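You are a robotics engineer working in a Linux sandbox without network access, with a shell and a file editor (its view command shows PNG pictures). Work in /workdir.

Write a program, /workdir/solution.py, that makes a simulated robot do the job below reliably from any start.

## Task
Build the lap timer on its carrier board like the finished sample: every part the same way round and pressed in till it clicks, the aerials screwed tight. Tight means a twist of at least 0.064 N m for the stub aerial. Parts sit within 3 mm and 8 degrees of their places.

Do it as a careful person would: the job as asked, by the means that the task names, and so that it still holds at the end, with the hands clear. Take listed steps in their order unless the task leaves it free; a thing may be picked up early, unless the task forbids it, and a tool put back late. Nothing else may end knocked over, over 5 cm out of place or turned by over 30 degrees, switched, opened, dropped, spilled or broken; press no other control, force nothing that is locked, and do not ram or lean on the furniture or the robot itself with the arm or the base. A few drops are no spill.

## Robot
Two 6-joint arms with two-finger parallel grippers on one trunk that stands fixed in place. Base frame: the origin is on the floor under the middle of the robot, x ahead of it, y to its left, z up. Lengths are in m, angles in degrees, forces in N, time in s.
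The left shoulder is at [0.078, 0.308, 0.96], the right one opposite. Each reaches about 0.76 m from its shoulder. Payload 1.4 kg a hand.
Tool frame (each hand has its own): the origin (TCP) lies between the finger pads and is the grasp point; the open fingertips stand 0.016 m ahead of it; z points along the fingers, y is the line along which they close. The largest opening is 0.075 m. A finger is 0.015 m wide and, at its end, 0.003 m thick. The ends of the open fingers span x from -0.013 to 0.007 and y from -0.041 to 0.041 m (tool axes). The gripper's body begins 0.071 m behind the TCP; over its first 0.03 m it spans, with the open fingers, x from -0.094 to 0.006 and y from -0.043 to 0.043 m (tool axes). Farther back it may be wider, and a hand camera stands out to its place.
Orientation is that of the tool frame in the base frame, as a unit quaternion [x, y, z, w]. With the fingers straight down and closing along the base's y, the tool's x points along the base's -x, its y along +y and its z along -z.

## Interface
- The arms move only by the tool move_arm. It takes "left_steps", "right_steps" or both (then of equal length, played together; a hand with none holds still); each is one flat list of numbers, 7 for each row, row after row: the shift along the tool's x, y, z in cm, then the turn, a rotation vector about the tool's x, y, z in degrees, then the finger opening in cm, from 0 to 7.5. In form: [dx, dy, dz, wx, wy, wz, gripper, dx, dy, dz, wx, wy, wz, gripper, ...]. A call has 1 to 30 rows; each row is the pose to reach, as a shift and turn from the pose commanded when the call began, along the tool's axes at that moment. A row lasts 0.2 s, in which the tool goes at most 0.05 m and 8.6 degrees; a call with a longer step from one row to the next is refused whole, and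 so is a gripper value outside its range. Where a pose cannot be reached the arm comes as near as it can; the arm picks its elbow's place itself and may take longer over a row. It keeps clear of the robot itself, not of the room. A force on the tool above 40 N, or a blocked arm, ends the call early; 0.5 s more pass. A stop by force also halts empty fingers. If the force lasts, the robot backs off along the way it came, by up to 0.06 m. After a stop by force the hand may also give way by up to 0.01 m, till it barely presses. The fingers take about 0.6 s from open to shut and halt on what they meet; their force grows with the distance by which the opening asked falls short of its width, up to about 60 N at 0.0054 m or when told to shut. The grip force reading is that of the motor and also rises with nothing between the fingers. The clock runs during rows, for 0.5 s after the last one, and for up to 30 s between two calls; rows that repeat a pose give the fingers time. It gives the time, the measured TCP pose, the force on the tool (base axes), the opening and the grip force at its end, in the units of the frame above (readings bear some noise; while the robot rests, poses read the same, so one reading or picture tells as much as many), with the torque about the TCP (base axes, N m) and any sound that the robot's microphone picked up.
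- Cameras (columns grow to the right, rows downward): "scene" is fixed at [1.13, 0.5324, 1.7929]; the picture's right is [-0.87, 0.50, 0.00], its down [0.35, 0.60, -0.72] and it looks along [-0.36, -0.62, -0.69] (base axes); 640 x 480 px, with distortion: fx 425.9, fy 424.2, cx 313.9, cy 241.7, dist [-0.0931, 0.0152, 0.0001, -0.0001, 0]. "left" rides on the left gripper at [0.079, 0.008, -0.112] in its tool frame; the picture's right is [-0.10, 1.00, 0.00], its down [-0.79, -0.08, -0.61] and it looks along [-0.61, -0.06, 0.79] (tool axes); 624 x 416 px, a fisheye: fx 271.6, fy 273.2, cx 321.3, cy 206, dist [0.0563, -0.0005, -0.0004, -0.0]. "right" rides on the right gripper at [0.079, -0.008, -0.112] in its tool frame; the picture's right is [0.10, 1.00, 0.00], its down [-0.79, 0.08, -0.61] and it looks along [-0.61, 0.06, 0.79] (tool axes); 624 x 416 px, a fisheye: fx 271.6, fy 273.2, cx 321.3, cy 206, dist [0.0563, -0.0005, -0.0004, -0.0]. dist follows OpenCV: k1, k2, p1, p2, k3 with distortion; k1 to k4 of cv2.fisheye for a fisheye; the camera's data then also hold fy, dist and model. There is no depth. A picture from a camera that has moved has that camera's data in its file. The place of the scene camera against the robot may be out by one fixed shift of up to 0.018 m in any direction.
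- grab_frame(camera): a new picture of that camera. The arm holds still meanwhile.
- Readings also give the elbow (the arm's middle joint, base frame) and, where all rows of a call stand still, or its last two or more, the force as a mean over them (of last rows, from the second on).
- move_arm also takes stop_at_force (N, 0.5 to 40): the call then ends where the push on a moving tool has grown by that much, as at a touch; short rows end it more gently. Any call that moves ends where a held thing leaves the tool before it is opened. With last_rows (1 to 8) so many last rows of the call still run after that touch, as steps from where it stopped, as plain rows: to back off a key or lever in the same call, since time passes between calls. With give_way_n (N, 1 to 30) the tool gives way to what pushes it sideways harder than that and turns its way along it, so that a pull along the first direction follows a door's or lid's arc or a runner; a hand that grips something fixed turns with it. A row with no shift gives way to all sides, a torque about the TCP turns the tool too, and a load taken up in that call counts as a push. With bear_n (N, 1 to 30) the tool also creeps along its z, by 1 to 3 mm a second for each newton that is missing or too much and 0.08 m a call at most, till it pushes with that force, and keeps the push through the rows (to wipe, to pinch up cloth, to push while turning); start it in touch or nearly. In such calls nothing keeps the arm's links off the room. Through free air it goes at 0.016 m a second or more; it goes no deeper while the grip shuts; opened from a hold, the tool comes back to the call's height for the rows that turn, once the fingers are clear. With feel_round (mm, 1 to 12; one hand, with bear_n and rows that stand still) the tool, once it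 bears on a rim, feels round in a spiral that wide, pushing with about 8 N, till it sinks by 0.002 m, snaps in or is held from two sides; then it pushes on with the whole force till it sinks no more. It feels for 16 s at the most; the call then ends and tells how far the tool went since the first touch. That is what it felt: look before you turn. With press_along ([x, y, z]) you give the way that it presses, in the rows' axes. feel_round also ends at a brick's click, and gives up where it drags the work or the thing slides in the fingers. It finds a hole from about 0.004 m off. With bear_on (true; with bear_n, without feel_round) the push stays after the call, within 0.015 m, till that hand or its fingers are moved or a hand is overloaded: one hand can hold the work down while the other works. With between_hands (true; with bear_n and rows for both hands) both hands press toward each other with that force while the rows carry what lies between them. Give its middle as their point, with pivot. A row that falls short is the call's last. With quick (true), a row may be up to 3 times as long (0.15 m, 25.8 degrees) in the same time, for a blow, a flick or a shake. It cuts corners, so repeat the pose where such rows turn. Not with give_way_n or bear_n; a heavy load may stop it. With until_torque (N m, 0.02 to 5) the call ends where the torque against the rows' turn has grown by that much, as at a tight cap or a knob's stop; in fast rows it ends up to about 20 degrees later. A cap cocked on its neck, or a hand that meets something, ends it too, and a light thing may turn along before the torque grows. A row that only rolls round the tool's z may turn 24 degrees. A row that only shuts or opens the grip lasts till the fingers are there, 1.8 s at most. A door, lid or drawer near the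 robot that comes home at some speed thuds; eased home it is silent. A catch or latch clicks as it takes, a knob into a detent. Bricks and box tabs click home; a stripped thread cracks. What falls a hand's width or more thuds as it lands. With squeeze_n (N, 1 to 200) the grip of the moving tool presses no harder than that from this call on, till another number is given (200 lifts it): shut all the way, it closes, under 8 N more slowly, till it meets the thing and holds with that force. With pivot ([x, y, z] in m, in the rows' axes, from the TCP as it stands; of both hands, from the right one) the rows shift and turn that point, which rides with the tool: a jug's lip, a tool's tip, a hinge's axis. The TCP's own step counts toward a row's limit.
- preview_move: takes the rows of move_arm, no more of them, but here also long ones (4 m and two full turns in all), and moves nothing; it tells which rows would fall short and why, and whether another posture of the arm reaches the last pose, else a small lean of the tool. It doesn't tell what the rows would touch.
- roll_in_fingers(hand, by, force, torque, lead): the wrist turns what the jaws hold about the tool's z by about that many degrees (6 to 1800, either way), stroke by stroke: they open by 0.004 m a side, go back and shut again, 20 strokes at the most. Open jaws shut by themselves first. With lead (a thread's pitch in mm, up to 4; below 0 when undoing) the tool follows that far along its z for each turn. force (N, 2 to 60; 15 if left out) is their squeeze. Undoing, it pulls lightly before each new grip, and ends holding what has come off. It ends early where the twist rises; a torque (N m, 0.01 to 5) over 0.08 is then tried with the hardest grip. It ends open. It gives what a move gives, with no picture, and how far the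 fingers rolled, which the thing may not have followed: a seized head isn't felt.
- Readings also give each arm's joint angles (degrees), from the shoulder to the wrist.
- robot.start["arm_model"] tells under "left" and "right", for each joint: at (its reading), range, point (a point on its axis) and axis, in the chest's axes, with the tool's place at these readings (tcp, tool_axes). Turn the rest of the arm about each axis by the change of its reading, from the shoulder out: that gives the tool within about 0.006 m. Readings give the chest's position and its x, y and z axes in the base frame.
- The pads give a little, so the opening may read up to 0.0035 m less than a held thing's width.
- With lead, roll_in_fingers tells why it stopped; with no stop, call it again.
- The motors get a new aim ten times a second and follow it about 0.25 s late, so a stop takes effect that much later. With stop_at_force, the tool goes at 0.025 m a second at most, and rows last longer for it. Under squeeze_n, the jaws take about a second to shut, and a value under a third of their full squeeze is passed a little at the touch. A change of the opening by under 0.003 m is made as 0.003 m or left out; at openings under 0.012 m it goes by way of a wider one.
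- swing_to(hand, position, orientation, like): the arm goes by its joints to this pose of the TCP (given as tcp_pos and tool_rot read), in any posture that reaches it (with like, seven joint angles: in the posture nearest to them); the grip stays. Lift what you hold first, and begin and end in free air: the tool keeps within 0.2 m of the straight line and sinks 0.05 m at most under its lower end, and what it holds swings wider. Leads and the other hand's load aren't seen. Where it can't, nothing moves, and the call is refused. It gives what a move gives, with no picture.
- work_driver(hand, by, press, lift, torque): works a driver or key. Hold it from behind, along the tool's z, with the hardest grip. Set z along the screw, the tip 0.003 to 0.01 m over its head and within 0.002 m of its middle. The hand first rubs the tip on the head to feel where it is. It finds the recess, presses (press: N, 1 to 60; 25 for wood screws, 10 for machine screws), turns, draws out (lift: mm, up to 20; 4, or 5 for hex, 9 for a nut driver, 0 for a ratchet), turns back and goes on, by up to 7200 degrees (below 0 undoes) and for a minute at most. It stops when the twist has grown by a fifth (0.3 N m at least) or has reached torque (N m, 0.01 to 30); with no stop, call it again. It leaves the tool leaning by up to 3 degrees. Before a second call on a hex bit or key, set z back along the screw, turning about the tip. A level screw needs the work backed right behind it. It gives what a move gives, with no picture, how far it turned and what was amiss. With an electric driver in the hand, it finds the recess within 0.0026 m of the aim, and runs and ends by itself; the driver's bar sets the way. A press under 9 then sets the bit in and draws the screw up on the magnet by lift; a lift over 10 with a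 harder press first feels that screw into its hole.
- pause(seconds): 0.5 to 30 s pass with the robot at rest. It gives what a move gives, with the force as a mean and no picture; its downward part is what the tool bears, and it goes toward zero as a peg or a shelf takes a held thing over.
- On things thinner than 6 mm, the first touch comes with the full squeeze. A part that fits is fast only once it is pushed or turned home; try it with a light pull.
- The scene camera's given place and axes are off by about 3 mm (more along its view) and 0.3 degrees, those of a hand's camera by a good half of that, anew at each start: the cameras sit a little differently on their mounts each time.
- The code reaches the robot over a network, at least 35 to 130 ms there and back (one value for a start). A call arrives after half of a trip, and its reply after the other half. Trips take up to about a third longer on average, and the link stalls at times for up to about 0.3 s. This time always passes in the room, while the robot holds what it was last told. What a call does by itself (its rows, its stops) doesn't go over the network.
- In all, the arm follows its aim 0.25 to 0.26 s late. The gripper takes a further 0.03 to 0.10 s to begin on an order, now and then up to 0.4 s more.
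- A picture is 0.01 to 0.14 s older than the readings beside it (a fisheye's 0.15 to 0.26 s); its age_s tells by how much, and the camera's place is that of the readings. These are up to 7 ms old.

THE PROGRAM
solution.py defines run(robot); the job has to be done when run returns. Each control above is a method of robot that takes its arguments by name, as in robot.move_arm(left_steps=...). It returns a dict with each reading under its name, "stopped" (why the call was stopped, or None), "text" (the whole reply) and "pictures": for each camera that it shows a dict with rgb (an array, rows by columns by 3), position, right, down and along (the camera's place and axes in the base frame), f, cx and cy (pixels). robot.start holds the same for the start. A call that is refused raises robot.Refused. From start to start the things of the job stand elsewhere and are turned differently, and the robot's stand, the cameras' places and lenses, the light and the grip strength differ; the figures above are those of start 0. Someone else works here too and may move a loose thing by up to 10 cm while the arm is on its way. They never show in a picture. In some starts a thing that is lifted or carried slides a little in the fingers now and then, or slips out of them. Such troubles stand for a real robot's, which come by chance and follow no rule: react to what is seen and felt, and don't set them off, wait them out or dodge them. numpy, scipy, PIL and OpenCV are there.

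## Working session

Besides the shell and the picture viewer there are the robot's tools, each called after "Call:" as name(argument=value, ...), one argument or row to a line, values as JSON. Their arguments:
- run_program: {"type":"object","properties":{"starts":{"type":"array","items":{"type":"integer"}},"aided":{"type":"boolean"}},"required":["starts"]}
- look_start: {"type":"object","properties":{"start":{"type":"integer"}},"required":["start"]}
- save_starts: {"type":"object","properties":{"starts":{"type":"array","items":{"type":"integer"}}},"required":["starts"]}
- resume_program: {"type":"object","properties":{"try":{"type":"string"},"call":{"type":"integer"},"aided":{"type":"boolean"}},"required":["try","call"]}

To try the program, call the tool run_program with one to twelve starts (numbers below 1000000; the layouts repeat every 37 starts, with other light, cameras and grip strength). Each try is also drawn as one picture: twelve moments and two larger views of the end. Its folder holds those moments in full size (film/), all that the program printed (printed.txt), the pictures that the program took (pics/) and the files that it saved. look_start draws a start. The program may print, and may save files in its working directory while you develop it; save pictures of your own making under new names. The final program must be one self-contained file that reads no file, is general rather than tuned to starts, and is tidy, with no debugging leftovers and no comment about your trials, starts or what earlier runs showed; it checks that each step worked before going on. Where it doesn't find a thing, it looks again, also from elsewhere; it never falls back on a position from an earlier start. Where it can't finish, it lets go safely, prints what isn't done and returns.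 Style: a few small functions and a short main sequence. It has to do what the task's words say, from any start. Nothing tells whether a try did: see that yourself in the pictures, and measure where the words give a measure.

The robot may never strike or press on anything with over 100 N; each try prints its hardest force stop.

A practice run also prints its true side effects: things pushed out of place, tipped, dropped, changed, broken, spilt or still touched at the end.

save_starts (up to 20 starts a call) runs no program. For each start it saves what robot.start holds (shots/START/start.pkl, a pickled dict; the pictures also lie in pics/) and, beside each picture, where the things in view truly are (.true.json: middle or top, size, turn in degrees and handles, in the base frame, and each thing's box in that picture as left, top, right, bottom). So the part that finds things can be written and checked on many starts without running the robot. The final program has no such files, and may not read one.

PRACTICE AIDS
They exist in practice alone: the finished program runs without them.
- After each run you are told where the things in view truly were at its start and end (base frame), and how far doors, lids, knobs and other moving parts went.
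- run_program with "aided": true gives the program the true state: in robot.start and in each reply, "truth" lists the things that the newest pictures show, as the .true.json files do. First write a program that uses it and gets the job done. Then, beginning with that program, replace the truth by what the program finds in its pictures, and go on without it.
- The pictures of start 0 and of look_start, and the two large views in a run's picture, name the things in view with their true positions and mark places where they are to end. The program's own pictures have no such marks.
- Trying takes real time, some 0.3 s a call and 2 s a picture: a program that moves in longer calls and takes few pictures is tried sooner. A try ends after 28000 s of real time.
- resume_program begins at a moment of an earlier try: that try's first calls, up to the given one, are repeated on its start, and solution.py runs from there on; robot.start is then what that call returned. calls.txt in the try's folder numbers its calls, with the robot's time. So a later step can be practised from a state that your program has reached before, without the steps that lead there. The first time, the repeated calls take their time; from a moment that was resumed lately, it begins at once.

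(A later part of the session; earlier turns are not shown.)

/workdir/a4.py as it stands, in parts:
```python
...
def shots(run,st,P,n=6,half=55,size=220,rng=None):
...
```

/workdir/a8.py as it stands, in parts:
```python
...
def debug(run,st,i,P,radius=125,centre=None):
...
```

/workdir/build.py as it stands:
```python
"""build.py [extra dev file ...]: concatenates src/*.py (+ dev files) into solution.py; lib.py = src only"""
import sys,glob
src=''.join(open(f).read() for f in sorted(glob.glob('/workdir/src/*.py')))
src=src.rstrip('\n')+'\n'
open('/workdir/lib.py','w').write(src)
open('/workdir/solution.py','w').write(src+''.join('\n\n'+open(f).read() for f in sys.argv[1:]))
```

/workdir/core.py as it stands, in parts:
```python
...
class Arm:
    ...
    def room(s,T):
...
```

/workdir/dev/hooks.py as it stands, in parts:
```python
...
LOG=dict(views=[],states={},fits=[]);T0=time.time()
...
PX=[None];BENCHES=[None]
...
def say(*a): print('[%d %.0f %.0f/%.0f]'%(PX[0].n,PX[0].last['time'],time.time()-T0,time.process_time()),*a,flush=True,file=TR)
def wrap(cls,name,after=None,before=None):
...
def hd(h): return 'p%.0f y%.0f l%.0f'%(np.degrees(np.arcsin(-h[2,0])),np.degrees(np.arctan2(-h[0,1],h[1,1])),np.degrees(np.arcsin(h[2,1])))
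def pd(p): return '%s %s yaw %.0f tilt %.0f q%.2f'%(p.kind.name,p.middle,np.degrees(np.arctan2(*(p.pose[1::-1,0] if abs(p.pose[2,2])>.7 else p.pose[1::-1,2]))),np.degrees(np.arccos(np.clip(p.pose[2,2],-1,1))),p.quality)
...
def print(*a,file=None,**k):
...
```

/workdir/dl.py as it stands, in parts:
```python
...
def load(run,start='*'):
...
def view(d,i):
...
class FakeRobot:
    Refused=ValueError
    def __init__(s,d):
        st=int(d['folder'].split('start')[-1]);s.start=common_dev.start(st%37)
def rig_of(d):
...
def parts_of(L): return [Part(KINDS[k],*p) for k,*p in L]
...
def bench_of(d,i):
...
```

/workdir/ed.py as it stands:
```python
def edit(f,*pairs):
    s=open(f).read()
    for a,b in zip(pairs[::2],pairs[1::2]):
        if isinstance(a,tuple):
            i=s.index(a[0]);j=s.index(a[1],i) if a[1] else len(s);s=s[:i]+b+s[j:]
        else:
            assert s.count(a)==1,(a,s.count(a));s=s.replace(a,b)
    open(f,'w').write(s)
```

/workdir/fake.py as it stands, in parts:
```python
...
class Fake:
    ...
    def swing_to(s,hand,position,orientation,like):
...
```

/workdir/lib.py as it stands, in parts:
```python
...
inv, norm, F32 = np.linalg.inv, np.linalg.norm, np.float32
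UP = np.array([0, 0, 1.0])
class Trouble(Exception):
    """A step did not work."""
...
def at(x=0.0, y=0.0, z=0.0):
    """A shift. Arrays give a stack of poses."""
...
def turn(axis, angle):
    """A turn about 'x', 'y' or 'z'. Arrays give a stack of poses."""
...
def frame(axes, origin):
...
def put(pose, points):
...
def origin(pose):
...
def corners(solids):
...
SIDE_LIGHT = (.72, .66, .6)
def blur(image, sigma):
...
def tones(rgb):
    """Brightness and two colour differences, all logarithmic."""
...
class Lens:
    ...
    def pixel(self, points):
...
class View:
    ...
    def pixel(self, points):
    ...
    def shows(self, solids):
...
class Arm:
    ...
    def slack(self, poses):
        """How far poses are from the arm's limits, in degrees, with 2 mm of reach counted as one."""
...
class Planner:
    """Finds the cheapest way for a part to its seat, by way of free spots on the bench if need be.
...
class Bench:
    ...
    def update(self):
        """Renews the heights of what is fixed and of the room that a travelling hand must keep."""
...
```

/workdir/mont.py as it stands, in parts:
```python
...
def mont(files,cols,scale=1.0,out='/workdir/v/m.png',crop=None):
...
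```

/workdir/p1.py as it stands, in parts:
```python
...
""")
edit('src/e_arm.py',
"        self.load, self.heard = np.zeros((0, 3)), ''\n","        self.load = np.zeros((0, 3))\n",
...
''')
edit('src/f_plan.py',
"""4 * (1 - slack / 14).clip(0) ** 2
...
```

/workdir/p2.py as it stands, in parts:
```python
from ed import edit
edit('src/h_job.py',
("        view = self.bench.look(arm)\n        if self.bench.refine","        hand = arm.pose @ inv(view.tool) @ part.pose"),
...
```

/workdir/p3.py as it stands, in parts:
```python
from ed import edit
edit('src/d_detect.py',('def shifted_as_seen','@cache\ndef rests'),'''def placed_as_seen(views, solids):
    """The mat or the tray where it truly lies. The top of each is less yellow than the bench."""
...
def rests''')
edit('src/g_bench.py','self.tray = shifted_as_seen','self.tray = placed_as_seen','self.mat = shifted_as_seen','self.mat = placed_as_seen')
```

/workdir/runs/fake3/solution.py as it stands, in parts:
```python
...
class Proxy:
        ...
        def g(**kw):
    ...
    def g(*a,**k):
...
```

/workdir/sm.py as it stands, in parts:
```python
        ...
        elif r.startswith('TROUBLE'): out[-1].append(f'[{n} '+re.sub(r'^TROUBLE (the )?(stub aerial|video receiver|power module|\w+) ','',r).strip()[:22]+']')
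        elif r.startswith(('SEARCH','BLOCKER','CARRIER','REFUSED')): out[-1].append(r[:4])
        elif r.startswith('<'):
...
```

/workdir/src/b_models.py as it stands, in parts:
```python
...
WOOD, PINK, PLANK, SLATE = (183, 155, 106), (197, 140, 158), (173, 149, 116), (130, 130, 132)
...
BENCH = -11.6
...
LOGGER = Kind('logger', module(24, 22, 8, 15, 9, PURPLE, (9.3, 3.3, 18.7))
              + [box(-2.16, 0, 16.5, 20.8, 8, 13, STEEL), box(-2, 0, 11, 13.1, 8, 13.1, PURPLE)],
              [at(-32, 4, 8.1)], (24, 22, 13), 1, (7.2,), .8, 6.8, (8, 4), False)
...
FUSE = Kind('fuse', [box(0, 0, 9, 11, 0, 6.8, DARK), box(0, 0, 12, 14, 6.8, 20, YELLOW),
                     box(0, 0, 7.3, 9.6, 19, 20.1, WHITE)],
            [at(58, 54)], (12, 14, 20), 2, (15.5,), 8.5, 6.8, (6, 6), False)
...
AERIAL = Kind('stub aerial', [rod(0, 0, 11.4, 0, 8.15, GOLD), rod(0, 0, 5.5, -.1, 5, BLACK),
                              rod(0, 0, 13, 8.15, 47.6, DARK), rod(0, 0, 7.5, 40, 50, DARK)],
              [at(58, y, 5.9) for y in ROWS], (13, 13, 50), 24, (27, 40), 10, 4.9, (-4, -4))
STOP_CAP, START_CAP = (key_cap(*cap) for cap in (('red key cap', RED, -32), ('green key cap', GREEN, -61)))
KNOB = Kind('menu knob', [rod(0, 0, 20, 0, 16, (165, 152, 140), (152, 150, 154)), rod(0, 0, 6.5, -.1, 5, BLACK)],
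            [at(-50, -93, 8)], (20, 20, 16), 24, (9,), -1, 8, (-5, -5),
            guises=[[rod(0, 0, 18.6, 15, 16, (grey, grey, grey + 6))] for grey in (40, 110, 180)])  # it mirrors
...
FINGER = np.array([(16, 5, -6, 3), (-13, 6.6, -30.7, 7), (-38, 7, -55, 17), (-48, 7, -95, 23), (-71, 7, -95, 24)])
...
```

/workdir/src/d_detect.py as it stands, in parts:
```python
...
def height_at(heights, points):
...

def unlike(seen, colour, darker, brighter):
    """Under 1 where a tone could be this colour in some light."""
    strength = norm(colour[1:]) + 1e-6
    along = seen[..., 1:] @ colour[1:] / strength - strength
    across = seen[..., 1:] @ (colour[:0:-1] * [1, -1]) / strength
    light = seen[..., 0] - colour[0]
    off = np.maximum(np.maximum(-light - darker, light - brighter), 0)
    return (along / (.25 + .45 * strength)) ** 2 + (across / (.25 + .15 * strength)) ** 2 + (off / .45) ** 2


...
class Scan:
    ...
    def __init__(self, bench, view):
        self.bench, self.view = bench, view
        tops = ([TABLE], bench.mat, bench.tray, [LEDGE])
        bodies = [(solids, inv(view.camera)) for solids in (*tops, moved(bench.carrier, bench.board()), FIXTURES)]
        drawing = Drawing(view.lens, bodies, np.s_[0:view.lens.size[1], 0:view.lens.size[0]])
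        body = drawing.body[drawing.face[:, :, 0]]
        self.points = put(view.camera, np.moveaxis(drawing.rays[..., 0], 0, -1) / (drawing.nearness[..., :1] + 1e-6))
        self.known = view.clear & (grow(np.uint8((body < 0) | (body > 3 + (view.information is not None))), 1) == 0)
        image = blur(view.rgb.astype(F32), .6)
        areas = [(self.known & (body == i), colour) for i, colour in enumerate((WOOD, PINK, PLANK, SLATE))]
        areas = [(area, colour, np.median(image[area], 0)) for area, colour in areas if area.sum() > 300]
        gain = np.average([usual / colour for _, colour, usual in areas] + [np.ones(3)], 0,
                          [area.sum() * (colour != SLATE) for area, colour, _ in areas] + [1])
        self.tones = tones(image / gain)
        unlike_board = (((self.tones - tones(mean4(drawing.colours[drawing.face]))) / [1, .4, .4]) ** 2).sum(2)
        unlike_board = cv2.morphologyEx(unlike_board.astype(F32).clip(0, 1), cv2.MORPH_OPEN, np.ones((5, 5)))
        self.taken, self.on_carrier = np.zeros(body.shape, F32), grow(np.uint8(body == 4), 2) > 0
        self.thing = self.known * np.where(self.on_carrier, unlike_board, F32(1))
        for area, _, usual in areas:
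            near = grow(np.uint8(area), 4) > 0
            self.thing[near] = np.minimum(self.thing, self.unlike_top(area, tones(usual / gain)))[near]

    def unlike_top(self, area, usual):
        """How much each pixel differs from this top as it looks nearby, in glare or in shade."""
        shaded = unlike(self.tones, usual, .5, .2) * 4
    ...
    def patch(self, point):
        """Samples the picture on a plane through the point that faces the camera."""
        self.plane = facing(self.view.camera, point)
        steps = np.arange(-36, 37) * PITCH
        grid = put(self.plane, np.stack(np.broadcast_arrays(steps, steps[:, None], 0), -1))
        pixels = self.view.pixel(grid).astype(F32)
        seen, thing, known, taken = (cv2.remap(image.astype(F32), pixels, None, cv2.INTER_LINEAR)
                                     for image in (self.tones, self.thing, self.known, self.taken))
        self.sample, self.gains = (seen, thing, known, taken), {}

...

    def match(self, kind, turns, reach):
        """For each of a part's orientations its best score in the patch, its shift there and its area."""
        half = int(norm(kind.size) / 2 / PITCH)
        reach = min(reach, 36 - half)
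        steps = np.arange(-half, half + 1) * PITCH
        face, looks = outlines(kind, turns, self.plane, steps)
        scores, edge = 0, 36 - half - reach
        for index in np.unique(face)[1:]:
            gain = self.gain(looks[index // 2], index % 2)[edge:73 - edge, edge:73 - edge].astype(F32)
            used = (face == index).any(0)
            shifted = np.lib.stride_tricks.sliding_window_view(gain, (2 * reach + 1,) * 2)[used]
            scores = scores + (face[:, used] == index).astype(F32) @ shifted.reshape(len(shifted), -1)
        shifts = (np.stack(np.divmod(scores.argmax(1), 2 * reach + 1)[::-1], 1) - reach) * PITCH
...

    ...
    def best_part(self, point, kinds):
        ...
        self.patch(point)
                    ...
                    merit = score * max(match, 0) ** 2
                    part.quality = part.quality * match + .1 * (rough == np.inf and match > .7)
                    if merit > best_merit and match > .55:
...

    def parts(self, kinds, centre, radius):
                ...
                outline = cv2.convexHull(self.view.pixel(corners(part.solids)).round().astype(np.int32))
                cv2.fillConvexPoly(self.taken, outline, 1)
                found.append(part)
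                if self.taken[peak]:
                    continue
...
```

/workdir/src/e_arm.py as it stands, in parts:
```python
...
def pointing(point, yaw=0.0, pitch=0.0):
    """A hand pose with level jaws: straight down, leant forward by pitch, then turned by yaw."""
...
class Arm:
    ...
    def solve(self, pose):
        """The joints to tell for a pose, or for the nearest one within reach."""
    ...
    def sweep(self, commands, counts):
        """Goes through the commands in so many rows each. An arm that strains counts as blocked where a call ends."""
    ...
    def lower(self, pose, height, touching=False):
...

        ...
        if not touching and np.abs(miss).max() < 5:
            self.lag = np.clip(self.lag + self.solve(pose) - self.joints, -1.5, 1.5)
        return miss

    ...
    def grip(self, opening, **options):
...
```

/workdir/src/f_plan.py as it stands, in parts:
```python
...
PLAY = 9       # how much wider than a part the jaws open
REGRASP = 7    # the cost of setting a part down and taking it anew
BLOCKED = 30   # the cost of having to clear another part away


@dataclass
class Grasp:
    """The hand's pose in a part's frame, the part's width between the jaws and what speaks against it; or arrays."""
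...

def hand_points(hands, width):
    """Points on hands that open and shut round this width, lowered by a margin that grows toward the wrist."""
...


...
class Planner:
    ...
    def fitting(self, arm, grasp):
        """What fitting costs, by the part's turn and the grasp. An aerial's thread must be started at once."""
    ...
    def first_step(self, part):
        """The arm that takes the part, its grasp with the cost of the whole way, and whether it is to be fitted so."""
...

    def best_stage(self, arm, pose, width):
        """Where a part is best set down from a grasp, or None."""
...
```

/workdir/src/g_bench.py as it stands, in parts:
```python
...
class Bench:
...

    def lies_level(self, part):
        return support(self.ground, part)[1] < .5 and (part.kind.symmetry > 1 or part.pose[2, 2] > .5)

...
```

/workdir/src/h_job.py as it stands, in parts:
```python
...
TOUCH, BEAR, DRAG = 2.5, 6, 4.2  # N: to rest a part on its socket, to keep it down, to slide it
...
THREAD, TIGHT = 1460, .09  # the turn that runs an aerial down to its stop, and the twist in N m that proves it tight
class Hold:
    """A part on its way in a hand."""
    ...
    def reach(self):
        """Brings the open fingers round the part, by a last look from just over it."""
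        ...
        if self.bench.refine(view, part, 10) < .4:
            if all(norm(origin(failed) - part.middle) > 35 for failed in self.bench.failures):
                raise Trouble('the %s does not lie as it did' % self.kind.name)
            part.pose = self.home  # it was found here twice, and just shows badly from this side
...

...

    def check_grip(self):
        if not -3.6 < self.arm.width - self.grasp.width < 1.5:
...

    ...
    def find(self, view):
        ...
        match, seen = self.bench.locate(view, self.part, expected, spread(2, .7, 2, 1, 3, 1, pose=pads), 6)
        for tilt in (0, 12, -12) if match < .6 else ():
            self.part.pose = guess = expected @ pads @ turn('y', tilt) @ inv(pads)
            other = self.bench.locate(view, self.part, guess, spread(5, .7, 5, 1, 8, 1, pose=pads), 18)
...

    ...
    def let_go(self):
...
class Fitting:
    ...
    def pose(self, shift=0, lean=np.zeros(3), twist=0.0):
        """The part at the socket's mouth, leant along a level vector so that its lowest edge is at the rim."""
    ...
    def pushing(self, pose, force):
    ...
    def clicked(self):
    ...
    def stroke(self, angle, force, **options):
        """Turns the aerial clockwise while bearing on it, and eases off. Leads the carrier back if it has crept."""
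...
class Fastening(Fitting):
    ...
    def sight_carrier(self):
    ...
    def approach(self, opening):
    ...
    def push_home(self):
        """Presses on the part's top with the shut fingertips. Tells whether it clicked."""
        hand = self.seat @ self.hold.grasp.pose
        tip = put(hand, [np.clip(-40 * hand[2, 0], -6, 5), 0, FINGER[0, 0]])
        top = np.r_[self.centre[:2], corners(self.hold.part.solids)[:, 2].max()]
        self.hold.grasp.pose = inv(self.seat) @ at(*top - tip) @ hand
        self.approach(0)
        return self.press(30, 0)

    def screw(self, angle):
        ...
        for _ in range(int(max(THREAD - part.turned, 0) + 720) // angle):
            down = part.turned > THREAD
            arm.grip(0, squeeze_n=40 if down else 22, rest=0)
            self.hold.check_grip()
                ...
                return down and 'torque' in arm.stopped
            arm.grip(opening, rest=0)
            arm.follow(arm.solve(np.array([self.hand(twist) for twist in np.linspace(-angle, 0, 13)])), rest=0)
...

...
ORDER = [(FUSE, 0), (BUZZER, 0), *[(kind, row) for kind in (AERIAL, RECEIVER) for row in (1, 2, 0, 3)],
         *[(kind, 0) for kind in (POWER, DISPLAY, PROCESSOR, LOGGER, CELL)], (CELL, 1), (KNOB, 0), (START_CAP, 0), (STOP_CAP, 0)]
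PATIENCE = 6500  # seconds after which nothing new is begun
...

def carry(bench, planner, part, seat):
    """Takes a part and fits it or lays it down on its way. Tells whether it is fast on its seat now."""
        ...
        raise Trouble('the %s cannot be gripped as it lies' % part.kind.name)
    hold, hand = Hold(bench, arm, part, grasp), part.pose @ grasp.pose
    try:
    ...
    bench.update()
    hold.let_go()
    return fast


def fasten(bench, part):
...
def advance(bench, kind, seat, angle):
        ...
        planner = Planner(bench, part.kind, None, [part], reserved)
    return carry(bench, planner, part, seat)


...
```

```bash
cd /workdir; grep -h " take " runs/02[5-9]_*/trace.txt | sed -E 's/.* take ([a-z ]+) \[.*cost ([0-9.]+)/\2 \1/' | sort -n | awk '{a[NR]=$0} END{print NR; for(i=1;i<=10;i++) print a[int(NR*i/11)]; for(i=NR-22;i<=NR;i++) print a[i]}' | tr '\n' ';'; echo; awk -v a=118 -v b=180 '{n=substr($1,2)+0} n>=a&&n<=b' runs/029_start497/trace.txt | grep -E "take|scan|TROUBLE|ABANDON" | sed -E 's/^\[([0-9]+) [0-9]+ [0-9\/]+\] +/\1 /; s/ +/ /g; s/\[ /[/g' | cut -c1-200
```

```text
537;1.3 stub aerial;2.0 video receiver;2.8 display;4.3 video receiver;5.6 stub aerial;8.7 video receiver;11.9 stub aerial;15.2 stub aerial;17.4 fuse;26.1 fuse;35.0 stub aerial;36.9 stub aerial;37.9 stub aerial;38.6 stub aerial;39.7 stub aerial;40.0 stub aerial;46.0 fuse;46.9 logger;55.3 stub aerial;63.6 fuse;66.9 green key cap;66.9 stub aerial;70.4 video receiver;71.8 fuse;76.5 fuse;78.2 stub aerial;80.2 fuse;84.5 fuse;87.6 fuse;91.1 fuse;96.5 stub aerial;98.9 stub aerial;102.3 stub aerial;
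121 scan v34 [-5. -192.9 -4.7] ['processor [-62.3 -161.9 1.5] yaw -70 tilt 2 q0.53', 'video receiver [31.4 -146.4 -4.9] yaw -126 tilt 0 q0.73', 'fuse [-4.3 -193.7 -4.8] yaw 134 tilt 67 q0.43']
121 take fuse [-4.3 -193.7 -4.8] yaw 134 tilt 67 q0.43 right p-1 y129 l-13 cost 76.5
127 ABANDON w16.7 [-12.7 -188.3 12.5]
130 TROUBLE the hand does not hold the fuse squarely 
132 scan v36 [-5.8 -191.1 -4.9] ['processor [-62.2 -162.8 1.5] yaw -72 tilt 3 q0.43', 'fuse [-4.8 -193.4 -4.6] yaw 138 tilt 67 q0.65', 'video receiver [31.2 -146.7 -4.2] yaw -127 tilt 0 q0.71']
132 take fuse [-4.8 -193.4 -4.6] yaw 138 tilt 67 q0.65 right p-1 y132 l-13 cost 80.2
137 ABANDON w16.7 [-12.3 -188.7 12. ]
140 TROUBLE the hand does not hold the fuse squarely 
142 scan v38 [-5.9 -191.2 -4.6] ['processor [-61.7 -163.3 0.7] yaw -71 tilt 5 q0.66', 'video receiver [31.7 -148.3 -4.7] yaw -126 tilt 0 q0.55']
144 scan v39 [-5.9 -191.2 -4.6] ['processor', 'video rec', 'video rec', 'fuse']
144 TROUBLE the fuse is not where it was 
146 scan v40 [-1.6 -195.9 -5.6] ['processor [-61.6 -163.7 0.3] yaw -73 tilt 9 q0.66', 'video receiver [31.9 -147.6 -4.9] yaw -126 tilt 0 q0.63', 'fuse [-1.7 -197.4 -5.7] yaw 116 tilt 90 q0.51']
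146 TROUBLE the fuse cannot be gripped as it lies 
148 scan v41 [-1.7 -197.4 -5.7] ['processor [-59.5 -161.6 -2.9] yaw -73 tilt 8 q0.67', 'fuse [-1.6 -197.1 -5.7] yaw 118 tilt 90 q0.52', 'video receiver [32.1 -147.6 -4.8] yaw -126 tilt 0 q0.73']
148 TROUBLE the fuse cannot be gripped as it lies 
150 scan v42 [-1.6 -197.1 -5.7] ['processor [-61.4 -163.8 0.6] yaw -74 tilt 9 q0.51', 'fuse [-2.6 -195.7 -5.7] yaw 125 tilt 90 q0.52', 'video receiver [31.3 -146.8 -4.5] yaw -126 tilt 0 q0.71']
150 TROUBLE the fuse cannot be gripped as it lies 
152 scan v43 [-2.6 -195.7 -5.7] ['processor [-61.1 -160.8 -2.2] yaw -74 tilt 9 q0.70', 'video receiver [30.2 -145.6 -4.8] yaw -126 tilt 1 q0.65', 'fuse [-2.2 -195.1 -5.7] yaw 128 tilt 90 q0.30']
152 TROUBLE the fuse cannot be gripped as it lies 
154 scan v44 [-2.2 -195.1 -5.7] ['processor [-59.3 -161.3 -2.6] yaw -73 tilt 8 q0.67', 'fuse [-1. -196.2 -5.7] yaw 123 tilt 90 q0.37', 'video receiver [32.6 -147. -4.8] yaw -126 tilt 0 q0.63']
154 TROUBLE the fuse cannot be gripped as it lies 
156 scan v45 [-1. -196.2 -5.7] ['processor [-59.3 -161.1 -2.8] yaw -73 tilt 8 q0.65', 'fuse [-1.8 -196.2 -5.6] yaw 122 tilt 90 q0.37', 'video receiver [32.4 -147. -4.8] yaw -127 tilt 0 q0.73']
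156 TROUBLE the fuse cannot be gripped as it lies 
158 scan v46 [-1.8 -196.2 -5.6] ['processor [-61.2 -163.3 0.3] yaw -74 tilt 9 q0.51', 'fuse [-2.1 -194.1 -6.7] yaw 127 tilt 83 q0.65', 'video receiver [31.6 -146.5 -4.6] yaw -126 tilt 0 q0.63']
158 TROUBLE the fuse cannot be gripped as it lies 
160 scan v47 [-2.1 -194.1 -6.7] ['processor [-60.9 -160.7 -2.4] yaw -73 tilt 8 q0.66', 'video receiver [30.7 -145.5 -5.2] yaw -126 tilt 0 q0.65', 'fuse [-3.3 -194.5 -5.7] yaw 139 tilt 69 q0.52']
160 take fuse [-3.3 -194.5 -5.7] yaw 139 tilt 69 q0.52 right p48 y-37 l-9 cost 71.8
169 ABANDON w13.0 [-13.1 -186.9 27.7]
177 TROUBLE the fuse has shifted in the fingers 
180 scan v50 [-151. -81. -1.6] ['logger [-115.3 -57.2 -5.5] yaw 98 tilt 0 q0.40', 'fuse [-147.2 -87.7 -2.2] yaw 120 tilt 0 q0.49', 'video receiver [-126. -117.5 -3.9] yaw -151 tilt 1 q0.39', 'video re
180 take fuse [-147.2 -87.7 -2.2] yaw 120 tilt 0 q0.49 left p40 y-60 l0 cost 4.2
```

```bash
cd /workdir; export OMP_NUM_THREADS=1 OPENBLAS_NUM_THREADS=1; cat > p.py <<'E'
from ed import edit
edit('src/e_arm.py',"            self.lag = np.clip(self.lag + self.solve(pose) - self.joints, -1.5, 1.5)\n",
"""            self.lag = self.lag + self.solve(pose) - self.joints
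            self.lag /= max(np.abs(self.lag).max() / 1.5, 1)
""")
edit('src/f_plan.py',"BLOCKED = 30   # the cost of having to clear another part away\n",
"""BLOCKED = 30   # the cost of having to clear another part away
AWKWARD = 50   # the cost above which a part is rather dragged to a better place first
""",
"def hand_points(hands, width):",'''def fingertips(hands):
    """Poses of the shut hand in these attitudes that put its lowest edge at the origin."""
    return hands @ at(np.clip(40 * hands[..., 2, 0], -5, 6), 0, -FINGER[0, 0])


def hand_points(hands, width):''',
"    def best_stage(self, arm, pose, width):",'''    def best_drag(self, part):
        """The arm, its shut hand's place on a part's top and the way along which it drags the part to more room."""
        heights, levels = self.terrain.heights, corners(part.solids)[:, 2]
        top, middle = np.r_[part.middle[:2], levels.max()], put(self.bench.rig.base, [450, 0, 0])[0]
        rough = blur(np.where(heights < BENCH - 1, F32(30), abs(heights - F32(levels.min())).clip(0, 8)), 9)
        way = min(turn('z', np.arange(0, 360, 15))[:, :3, 0] * 30,
                  key=lambda way: height_at(rough, top + [way / 2, way]).sum() + abs(top[0] + way[0] - middle) / 60)
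        hands = fingertips(pointing((0, 0, 0), *(a.ravel() for a in np.mgrid[0:360:20, 0:56:8])))
        tips = Grasp(hands, np.zeros(len(hands)), 0)
        costs = np.array([self.costs(arm, at(*np.c_[top, top + way]), tips, self.terrain)[:, 0].sum(0) for arm in self.arms])
        if costs.min() == np.inf:
            raise Trouble('the %s cannot be reached where it lies' % self.kind.name)
        arm, index = np.unravel_index(costs.argmin(), costs.shape)
        return self.arms[arm], Grasp(inv(part.pose) @ at(*top) @ hands[index], -PLAY, 0), way

    def best_stage(self, arm, pose, width):''')
edit('src/h_job.py',"""        for tilt in (0, 12, -12) if match < .6 else ():
""","""        hard_to_see = self.kind is START_CAP and view.information is not None  # green on green
        for tilt in (0, 12, -12) if match < .6 and not hard_to_see else ():
""",
"    def check_grip(self):",'''    def drag(self, way):
        """Drags the part along a level way with the shut fingertips on its top."""
        self.reach()
        hand, tip = self.arm.pose, put(self.arm.pose, [0, 0, FINGER[0, 0]])
        moves = ((0 * way, -DRAG * UP), (way, DRAG * (way / norm(way) / 2 - UP)), (way, 0 * UP))
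        self.arm.sweep([self.arm.pushing(at(*shift) @ hand, tip + shift, force) for shift, force in moves], (3, 12, 3))
        self.part.pose = at(*way) @ self.part.pose

    def check_grip(self):''',
("        hand = self.seat @ self.hold.grasp.pose\n","        self.approach(0)"),
"""        hand = fingertips(frame((self.seat @ self.hold.grasp.pose)[:3, :3], (0, 0, 0)))
        self.hold.grasp.pose = inv(self.seat) @ at(*self.centre[:2], corners(self.hold.part.solids)[:, 2].max()) @ hand
""",
("            down = part.turned > THREAD\n","            arm.grip(opening, rest=0)"),
"""            before, down = part.turned, part.turned > THREAD
            arm.grip(0, squeeze_n=40 if down else 22, rest=0)
            self.hold.check_grip()
            self.sight_carrier()
            self.stroke(angle, 1 if down else 4, **dict(swing=4, until_torque=TIGHT) if down else {})
            if arm.stopped and not (down and 'torque' in arm.stopped):
                return False
            if arm.stopped and part.turned - before < 25:  # later in a stroke the joints' friction may stop it
                return True
""",
"(KNOB, 0), (START_CAP, 0), (STOP_CAP, 0)]","(START_CAP, 0), (STOP_CAP, 0), (KNOB, 0)]",
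("def carry(bench, planner, part, seat):","    hold, hand = Hold"),'''def drag_clear(bench, planner, part):
    arm, grasp, way = planner.best_drag(part)
    hold = Hold(bench, arm, part, grasp)
    try:
        hold.drag(way)
    finally:
        hold.let_go()


def carry(bench, planner, part, seat, may_drag):
    """Takes a part and fits it or lays it down on its way. Tells whether it is fast on its seat now."""
    arm, grasp, fits = planner.first_step(part)
    if grasp.cost == np.inf or may_drag and (grasp.cost > AWKWARD or bench.failures_at(part) > 1):
        drag_clear(bench, planner, part)
        raise Trouble('the %s lay badly and was dragged aside' % part.kind.name)
''',
"""    hold.let_go()
    return fast
""","""    hold.let_go()
    bench.fitted[-1].quality = fast = fast or part.kind is not AERIAL and fitting.clicked()
    return fast
""",
"    return carry(bench, planner, part, seat)","    return carry(bench, planner, part, seat, angle % 2 == 0)",
"            if all(norm(origin(failed) - part.middle) > 35 for failed in self.bench.failures):\n","            if not self.bench.failures_at(part):\n")
edit('src/g_bench.py',"    def lies_level(self, part):",'''    def failures_at(self, part):
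        return sum(norm(origin(hand) - part.middle) < 35 for hand in self.failures)

    def lies_level(self, part):''')
edit('src/d_detect.py',"def unlike(seen, colour, darker, brighter):",'''def right_way_up(view, part):
    """The pose of a cap or knob that stands on end, by whether its hole shows."""
    if part.kind.lean[0] >= 0 or part.kind is AERIAL or abs(part.pose[2, 2]) < .7:
        return part.pose
    size, ring = part.kind.size, turn('z', np.arange(0, 360, 45))[:, :3, 0]
    spots = [view.pixel(part.middle + UP * size[2] / 2 + ring * radius).T[::-1] for radius in (1, size[0] / 3)]
    inner, outer = (map_coordinates(view.rgb.max(2) + F32(8), spot, order=1) for spot in spots)
    hole_up = inner.min() < .62 * np.median(outer)
    return part.pose if hole_up == (part.pose[2, 2] < 0) else part.pose @ at(z=size[2]) @ turn('x', 180)


def unlike(seen, colour, darker, brighter):''',
"""                cv2.fillConvexPoly(self.taken, outline, 1)
""","""                cv2.fillConvexPoly(self.taken, outline, 1)
                part.pose = right_way_up(self.view, part)
""","    if part.kind.lean[0] >= 0 or part.kind is AERIAL or abs","    if part.kind not in (KNOB, START_CAP, STOP_CAP) or abs")
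E
python p.py; cat ev_base.log
```

```text
(no output)
```

```bash
cd /workdir; export OMP_NUM_THREADS=1 OPENBLAS_NUM_THREADS=1; awk -v a=120 -v b=150 '{n=substr($1,2)+0} n>=a&&n<=b' runs/029_start483/trace.txt | grep -vE "lower|locate" | sed -E 's/^\[([0-9]+) [0-9]+ [0-9\/]+\] +/\1 /; s/ +/ /g; s/\[ /[/g' | cut -c1-200; cat > a11.py <<'E'
from a4 import *
mont(shots(29,483,[-50,-55,5],12,60,210,(30,60)),6)
E
python a11.py; cat ev_base.log
```

```text
124 PUSH 30 False [-1.7 -1.1 -2.2 -0.2 0.7 -0.1]
129 REVIEW False
131 scan v38 [-48.3 -61.2 16.9] []
133 scan v39 [-48.3 -61.2 16.9] ['video rec']
133 TROUBLE the green key cap is not where it was 
133 SEARCH green key cap 1
136 scan v40 [-13.7 201.8 0. ] ['cell [-13.9 231.9 9. ] yaw -84 tilt 100 q0.91', 'stub aerial [-18.6 170.8 4.6] yaw -50 tilt 91 q0.76']
138 scan v41 [-149.9 93.7 0. ] ['stub aerial [-120.6 136.8 -4.5] yaw -79 tilt 109 q0.82', 'red key cap [-149.4 93.2 -6.3] yaw 9 tilt 0 q0.78']
141 scan v42 [10. -85. 0.] ['video rec']
143 scan v43 [-110. -85. 0.] ['video rec']
145 scan v44 [10. 30. 0.] []
147 scan v45 [-110. 30. 0.] ['video rec', 'stub aeri', 'red key c']
149 scan v46 [10. -200. 0.] ['video rec']
```

View /workdir/v/m.png

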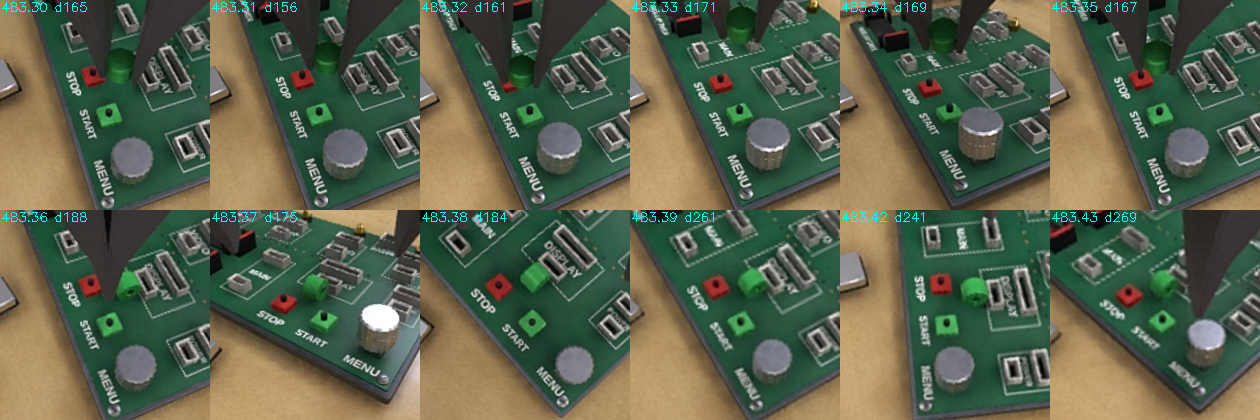

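```bash
cd /workdir; export OMP_NUM_THREADS=1 OPENBLAS_NUM_THREADS=1; cat > a11.py <<'E'
from a8 import *
P=[-33,-42,7.5]
mont(debug(29,483,38,P)+debug(29,483,39,P)+debug(29,483,42,P)+debug(29,483,43,P),6)
E
python a11.py | cut -c1-120; cat ev_base.log
```

```text
== 483 38 dist 186 info True
  green key cap rough 20 score 21 q 0.24 m 0.80 [-30.16 -42.37   5.59] up 1.0
  green key cap rough 18 score 24 q 0.30 m 0.89 [-30.41 -43.1    7.39] up 0.0
  green key cap rough 18 score 24 q 0.29 m 0.88 [-30.43 -43.17   7.4 ] up -0.0
  fuse rough 0 score -44 q -0.44 m 0.06 [-30.98 -40.71  10.09] up -1.0
  fuse rough 0 score -44 q -0.44 m 0.06 [-30.98 -40.71  10.09] up -1.0
  fuse rough 0 score -44 q -0.44 m 0.06 [-30.98 -40.71  10.09] up -1.0
== 483 39 dist 269 info True
  green key cap rough 14 score 19 q 0.21 m 0.85 [-30.57 -42.72   7.36] up -0.0
  green key cap rough 14 score 16 q 0.15 m 0.78 [-29.1  -41.31   5.62] up 1.0
  green key cap rough 14 score 19 q 0.20 m 0.84 [-30.74 -42.77   7.36] up 0.0
  fuse rough 0 score -59 q -0.47 m 0.07 [-28.99 -43.62  11.77] up -1.0
  fuse rough 0 score -53 q -0.47 m 0.06 [-28.88 -44.5   11.15] up -1.0
  fuse rough 0 score -53 q -0.47 m 0.06 [-28.88 -44.5   11.15] up -1.0
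== 483 42 dist 247 info True
  green key cap rough 21 score 22 q 0.21 m 0.85 [-30.6  -41.82   5.57] up 1.0
  green key cap rough 18 score 25 q 0.27 m 0.84 [-31.03 -41.95   7.36] up -0.0
  green key cap rough 18 score 25 q 0.26 m 0.88 [-30.5  -43.31   7.35] up -0.0
  fuse rough 0 score -50 q -0.44 m 0.35 [-31.67 -47.03  10.  ] up 1.0
  fuse rough 0 score -54 q -0.44 m 0.38 [-30.42 -46.93  10.01] up 1.0
  fuse rough 0 score -55 q -0.44 m 0.39 [-30.84 -47.1   10.03] up 1.0
== 483 43 dist 281 info True
  green key cap rough 23 score 26 q 0.26 m 0.79 [-28.85 -43.03   7.27] up 0.9
  green key cap rough 23 score 32 q 0.34 m 0.80 [-28.69 -42.24   8.03] up 0.0
  green key cap rough 23 score 31 q 0.33 m 0.82 [-28.98 -41.92   7.37] up -0.0
  fuse rough 0 score -12 q -0.09 m 0.43 [-15.72 -47.52  10.2 ] up -0.0
  fuse rough 0 score -12 q -0.09 m 0.43 [-15.72 -47.52  10.2 ] up -0.0
  fuse rough 0 score -12 q -0.09 m 0.43 [-15.72 -47.52  10.2 ] up -0.0
```

View /workdir/v/m.png

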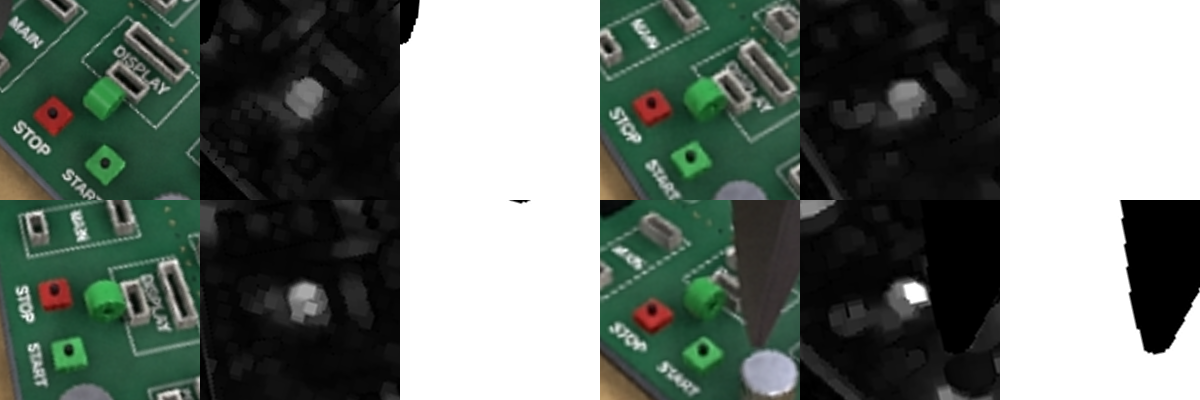

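```bash
cd /workdir; export OMP_NUM_THREADS=1 OPENBLAS_NUM_THREADS=1; cat > p.py <<'E'
from ed import edit
edit('src/d_detect.py',"cv2.morphologyEx(unlike_board.astype(F32).clip(0, 1),","cv2.morphologyEx(F32(1.8 * unlike_board - .15).clip(0, 1),",
"""            self.thing[near] = np.minimum(self.thing, self.unlike_top(area, tones(usual / gain)))[near]
""","""            self.thing[near] = np.minimum(self.thing, self.unlike_top(area, tones(usual / gain)))[near]
        bare = (1 - self.thing) * self.known * (body == 0)
        self.glare = blur(bare * F32(image[..., 2] / gain[2] - WOOD[2]).clip(0), 15) / (blur(bare, 15) + .01)
""",
("        seen, thing, known, taken = (cv2.remap","    def match(self"),
'''        seen, thing, known, taken, glare = (cv2.remap(image.astype(F32), pixels, None, cv2.INTER_LINEAR)
                                            for image in (self.tones, self.thing, self.known, self.taken, self.glare))
        self.sample, self.gains = (seen, thing, known, taken, glare[36, 36]), {}

    def gain(self, colour, upward):
        """What each sample of the patch says for a face of this colour. Where the bench glares, so may a part's top."""
        if (colour, upward) not in self.gains:
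            seen, thing, known, taken, glare = self.sample
            shades = np.add.outer([0, glare / 2, glare], colour) if upward else [np.multiply(colour, SIDE_LIGHT)]
            misfit = np.min([unlike(seen, tones(shade), .2, .2) for shade in shades], 0).clip(0, 1)
            self.gains[colour, upward] = (thing - .8 * misfit) * known * (1 - taken) - .3 * taken - .05 * (1 - known)
        return self.gains[colour, upward]

''',
"part.quality = part.quality * match + .1 * (rough == np.inf and match > .7)","part.quality = part.quality * match + max(match - .75, 0) + .1 * (rough == np.inf and match > .7)")
E
python p.py; sleep 240; cat ev_base.log
```

```text
(no output)
```

```bash
cd /workdir; for i in $(seq 56); do grep -q real ev_base.log && break; sleep 10; done; cat ev_base.log
```

```text
fuse 33 [0.3  0.4  0.53]; buzzer 31 [0.37 0.43 0.55]; stub aer 142 [0.4  0.56 0.68]; video re 118 [0.3  0.48 0.6 ]; power mo 19 [0.35 0.44 0.61]; display 18 [0.63 0.65 0.7 ]; processo 33 [0.36 0.42 0.57]; logger 30 [0.4  0.49 0.65]; cell 55 [0.38 0.66 0.77]; menu kno 0 ; green ke 0 ; red key  3 [0.82 0.83 0.84]; 23

real	11m18.308s
user	19m35.333s
sys	0m2.403s
```

```bash
cd /workdir; export OMP_NUM_THREADS=1 OPENBLAS_NUM_THREADS=1; cp v/m.png v/base.png; python build.py; (time OUT=ev_new.pkl python ev.py 29) > ev_new.log 2>&1 &
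```

```text
(no output)
```

View /workdir/v/m.png

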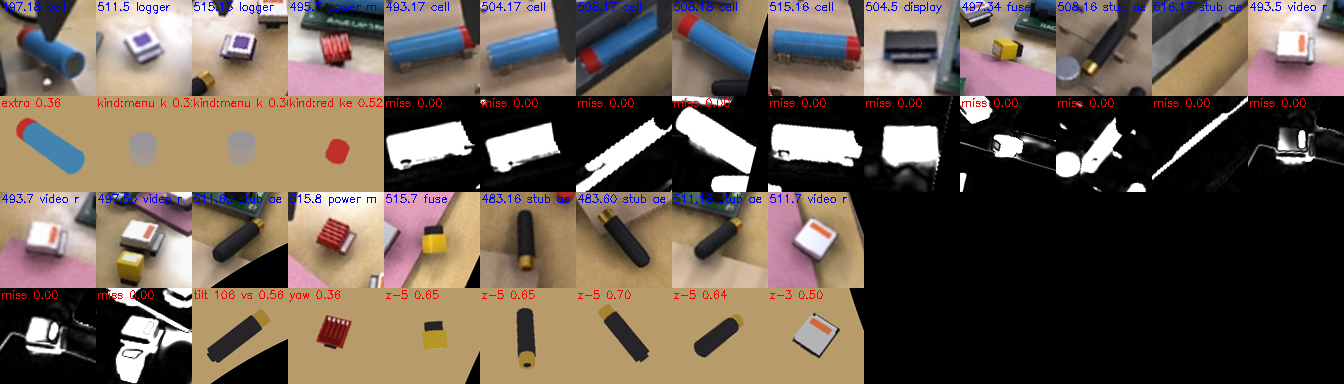

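```bash
cd /workdir; cat >> dev/hooks.py <<'E'
def _follow(r,c,s,path,**k):
    L=PX[0].last
    if s.opening==0: LOG['twist']='tz %.2f F %s'%(L[s.name+'_ft_torque'][2],np.array(L[s.name+'_contact_force']))+' Tfull '+str(L[s.name+'_ft_torque'])
wrap(Arm,'follow',_follow)
wrap(Fitting,'stroke',lambda r,c,s,*a,**k:say('   TWIST',LOG.get('twist'),'arm',put(inv(s.arm.rig.base),s.centre)[:2]-put(inv(s.arm.rig.base),origin(s.arm.pose))[:2]))
wrap(Planner,'best_drag',lambda r,c,s,p:say('  DRAG',pd(p),r[0].name,hd(p.pose@r[1].pose),r[2]))
E
echo "PATIENCE=3500" > dev/full.py; sed -i "s/('SEARCH','BLOCKER','CARRIER','REFUSED')/('SEARCH','BLOCKER','CARRIER','REFUSED','DRAG')/" sm.py; for i in $(seq 56); do grep -q real ev_new.log && break; sleep 10; done; cat ev_new.log
```

```text
fuse 34 [0.3  0.47 0.68]; buzzer 31 [0.46 0.66 0.75]; stub aer 142 [0.49 0.69 0.86]; video re 121 [0.3  0.56 0.74]; power mo 20 [0.45 0.58 0.78]; display 19 [0.57 0.82 0.9 ]; processo 33 [0.4  0.5  0.72]; logger 30 [0.41 0.51 0.78]; cell 55 [0.45 0.79 0.94]; menu kno 0 ; green ke 0 ; red key  3 [0.99 1.   1.05]; 19

real	9m30.035s
user	17m54.802s
sys	0m2.281s
```

```bash
cd /workdir; for i in $(seq 56); do grep -q real ev_new.log && break; sleep 10; done; cat ev_new.log
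```

```text
fuse 34 [0.3  0.47 0.68]; buzzer 31 [0.46 0.66 0.75]; stub aer 142 [0.49 0.69 0.86]; video re 121 [0.3  0.56 0.74]; power mo 20 [0.45 0.58 0.78]; display 19 [0.57 0.82 0.9 ]; processo 33 [0.4  0.5  0.72]; logger 30 [0.41 0.51 0.78]; cell 55 [0.45 0.79 0.94]; menu kno 0 ; green ke 0 ; red key  3 [0.99 1.   1.05]; 19

real	9m30.035s
user	17m54.802s
sys	0m2.281s
```

View /workdir/v/m.png

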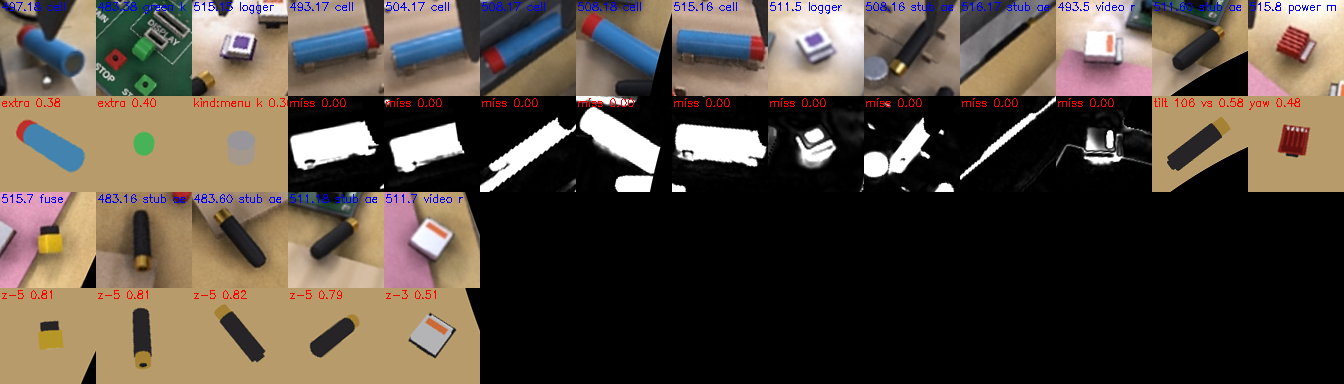

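```bash
cd /workdir; export OMP_NUM_THREADS=1 OPENBLAS_NUM_THREADS=1; cat > a14.py <<'E'
from dl import *
import time
def hd(h): return 'p%.0f y%.0f l%.0f'%(np.degrees(np.arcsin(-h[2,0])),np.degrees(np.arctan2(-h[0,1],h[1,1])),np.degrees(np.arcsin(h[2,1])))
def scan(st,i,P,kind,rad=60,run=29):
    d=load(run,st);b=bench_of(d,i);V=view(d,i);V.information=d['views'][i]['information'];b.loose=[p for p in b.loose if norm(p.middle-P)>20]
    F=b.scan(V,np.array(P,float),rad);print(st,i,[(p.kind.name,p.middle.round(),round(p.pose[2,2],1),round(p.quality,2)) for p in F if norm(p.middle-P)<20]);return d,b
for i in(112,122,124): scan(511,i,[69,-145,-5],LOGGER)
for i in(18,33): scan(493,i,[79,163,-6],STOP_CAP)
for i in(38,39,42,43): scan(483,i,[-33,-42,7],START_CAP)
d=load(29,503);p=[p for p in parts_of(d['views'][23]['loose']) if p.kind is START_CAP][0]
for i in range(23,27): scan(503,i,p.middle,START_CAP)
for st,i,P,kind in((495,26,[-11,120,-6],START_CAP),(495,24,[-11,120,-6],START_CAP),(497,41,[-2,-196,-6],FUSE),(497,36,[-2,-196,-6],FUSE)):
    d,b=scan(st,i,P,kind);b.rig=rig_of(d);b.update();p=min(b.loose,key=lambda p:norm(p.middle-P));t=time.time()
    pl=Planner(b,kind,kind.seats[0],[p]);print(' cost',pl.first_step(p)[1].cost,time.time()-t);a,g,w=pl.best_drag(p);print(' drag',a.name,hd(p.pose@g.pose),origin(p.pose@g.pose),w,a.slack(p.pose@g.pose),time.time()-t)
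    p.pose=at(*w)@p.pose;a,g,f=pl.first_step(p);print(' then',a.name,g.cost,hd(p.pose@g.pose),f)
E
python a14.py
```

```text
511 112 [('logger', array([  68., -144.,   -6.]), 1.0, 0.38)]
511 122 [('logger', array([  68., -144.,   -5.]), 1.0, 0.38)]
511 124 [('logger', array([  67., -147.,   -5.]), 1.0, 0.38)]
493 18 [('red key cap', array([ 75., 161.,  -4.]), -0.0, 0.33)]
493 33 [('red key cap', array([ 75., 161.,  -6.]), 1.0, 0.37)]
483 38 [('green key cap', array([-31., -43.,   6.]), 1.0, 0.43)]
483 39 []
483 42 [('green key cap', array([-31., -42.,   6.]), 1.0, 0.42)]
483 43 [('green key cap', array([-29., -43.,   7.]), 1.0, 0.33)]
503 23 []
503 24 [('green key cap', array([ -3., 121.,  -6.]), -1.0, 0.55)]
503 25 [('green key cap', array([ -4., 121.,  -6.]), -1.0, 0.72)]
503 26 []
495 26 [('green key cap', array([-12., 120.,  -6.]), -1.0, 0.48)]Traceback (most recent call last):
  File "/workdir/a14.py", line 13, in <module>
    d,b=scan(st,i,P,kind);b.rig=rig_of(d);b.update();p=min(b.loose,key=lambda p:norm(p.middle-P));t=time.time()
                                ~~~~~~^^^
  File "/workdir/dl.py", line 34, in rig_of
    rig=Rig(FakeRobot(d));rig.base=d['base']
  File "/workdir/lib.py", line 1161, in __init__
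    self.renew()
    ~~~~~~~~~~^^
  File "/workdir/lib.py", line 1166, in renew
    arm.renew()
    ~~~~~~~~~^^
  File "/workdir/lib.py", line 1019, in renew
    self.note(self.rig.robot.swing_to(
              ^^^^^^^^^^^^^^^^^^^^^^^
AttributeError: 'FakeRobot' object has no attribute 'swing_to'
```

```bash
cd /workdir; export OMP_NUM_THREADS=1 OPENBLAS_NUM_THREADS=1; cat > p.py <<'E'
from ed import edit
edit('dl.py',"    Refused=ValueError\n","    Refused=ValueError\n    def swing_to(s,**k): raise ValueError\n")
E
python p.py; sed -i 's/^for i in(/#for i in(/; s/^for i in range(23/#&/' a14.py; python a14.py
```

```text
495 26 [('green key cap', array([-12., 120.,  -6.]), -1.0, 0.48)]
 cost inf 1.1023740768432617
 drag left p32 y-40 l0 [-15.17 122.97  15.71] [-25.98  15.     0.  ] 8.752213360658942 1.1701126098632812
 then right inf p0 y-159 l-0 True
495 24 [('green key cap', array([-11., 121.,  -6.]), -1.0, 0.49)]
 cost inf 0.6970446109771729
 drag left p32 y-20 l-0 [-14.81 122.11  15.75] [-25.98  15.     0.  ] 13.356875589037344 0.7363333702087402
 then right inf p-0 y-163 l0 True
497 41 [('fuse', array([  -1., -197.,   -6.]), 0.0, 0.49)]
 cost inf 0.9094247817993164
 drag right p32 y20 l0 [  -5.34 -198.38   16.53] [ 7.76 28.98  0.  ] 23.412765412151543 0.9300460815429688
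 then right inf p90 y119 l0 True
497 36 [('fuse', array([  -3., -194.,   -6.]), 0.0, 0.62)]
 cost inf 0.9598400592803955
 drag right p32 y0 l-0 [  -6.79 -194.15   16.59] [  7.76 -28.98   0.  ] 20.34774255240643 0.9816932678222656
 then right inf p90 y126 l0 True
```

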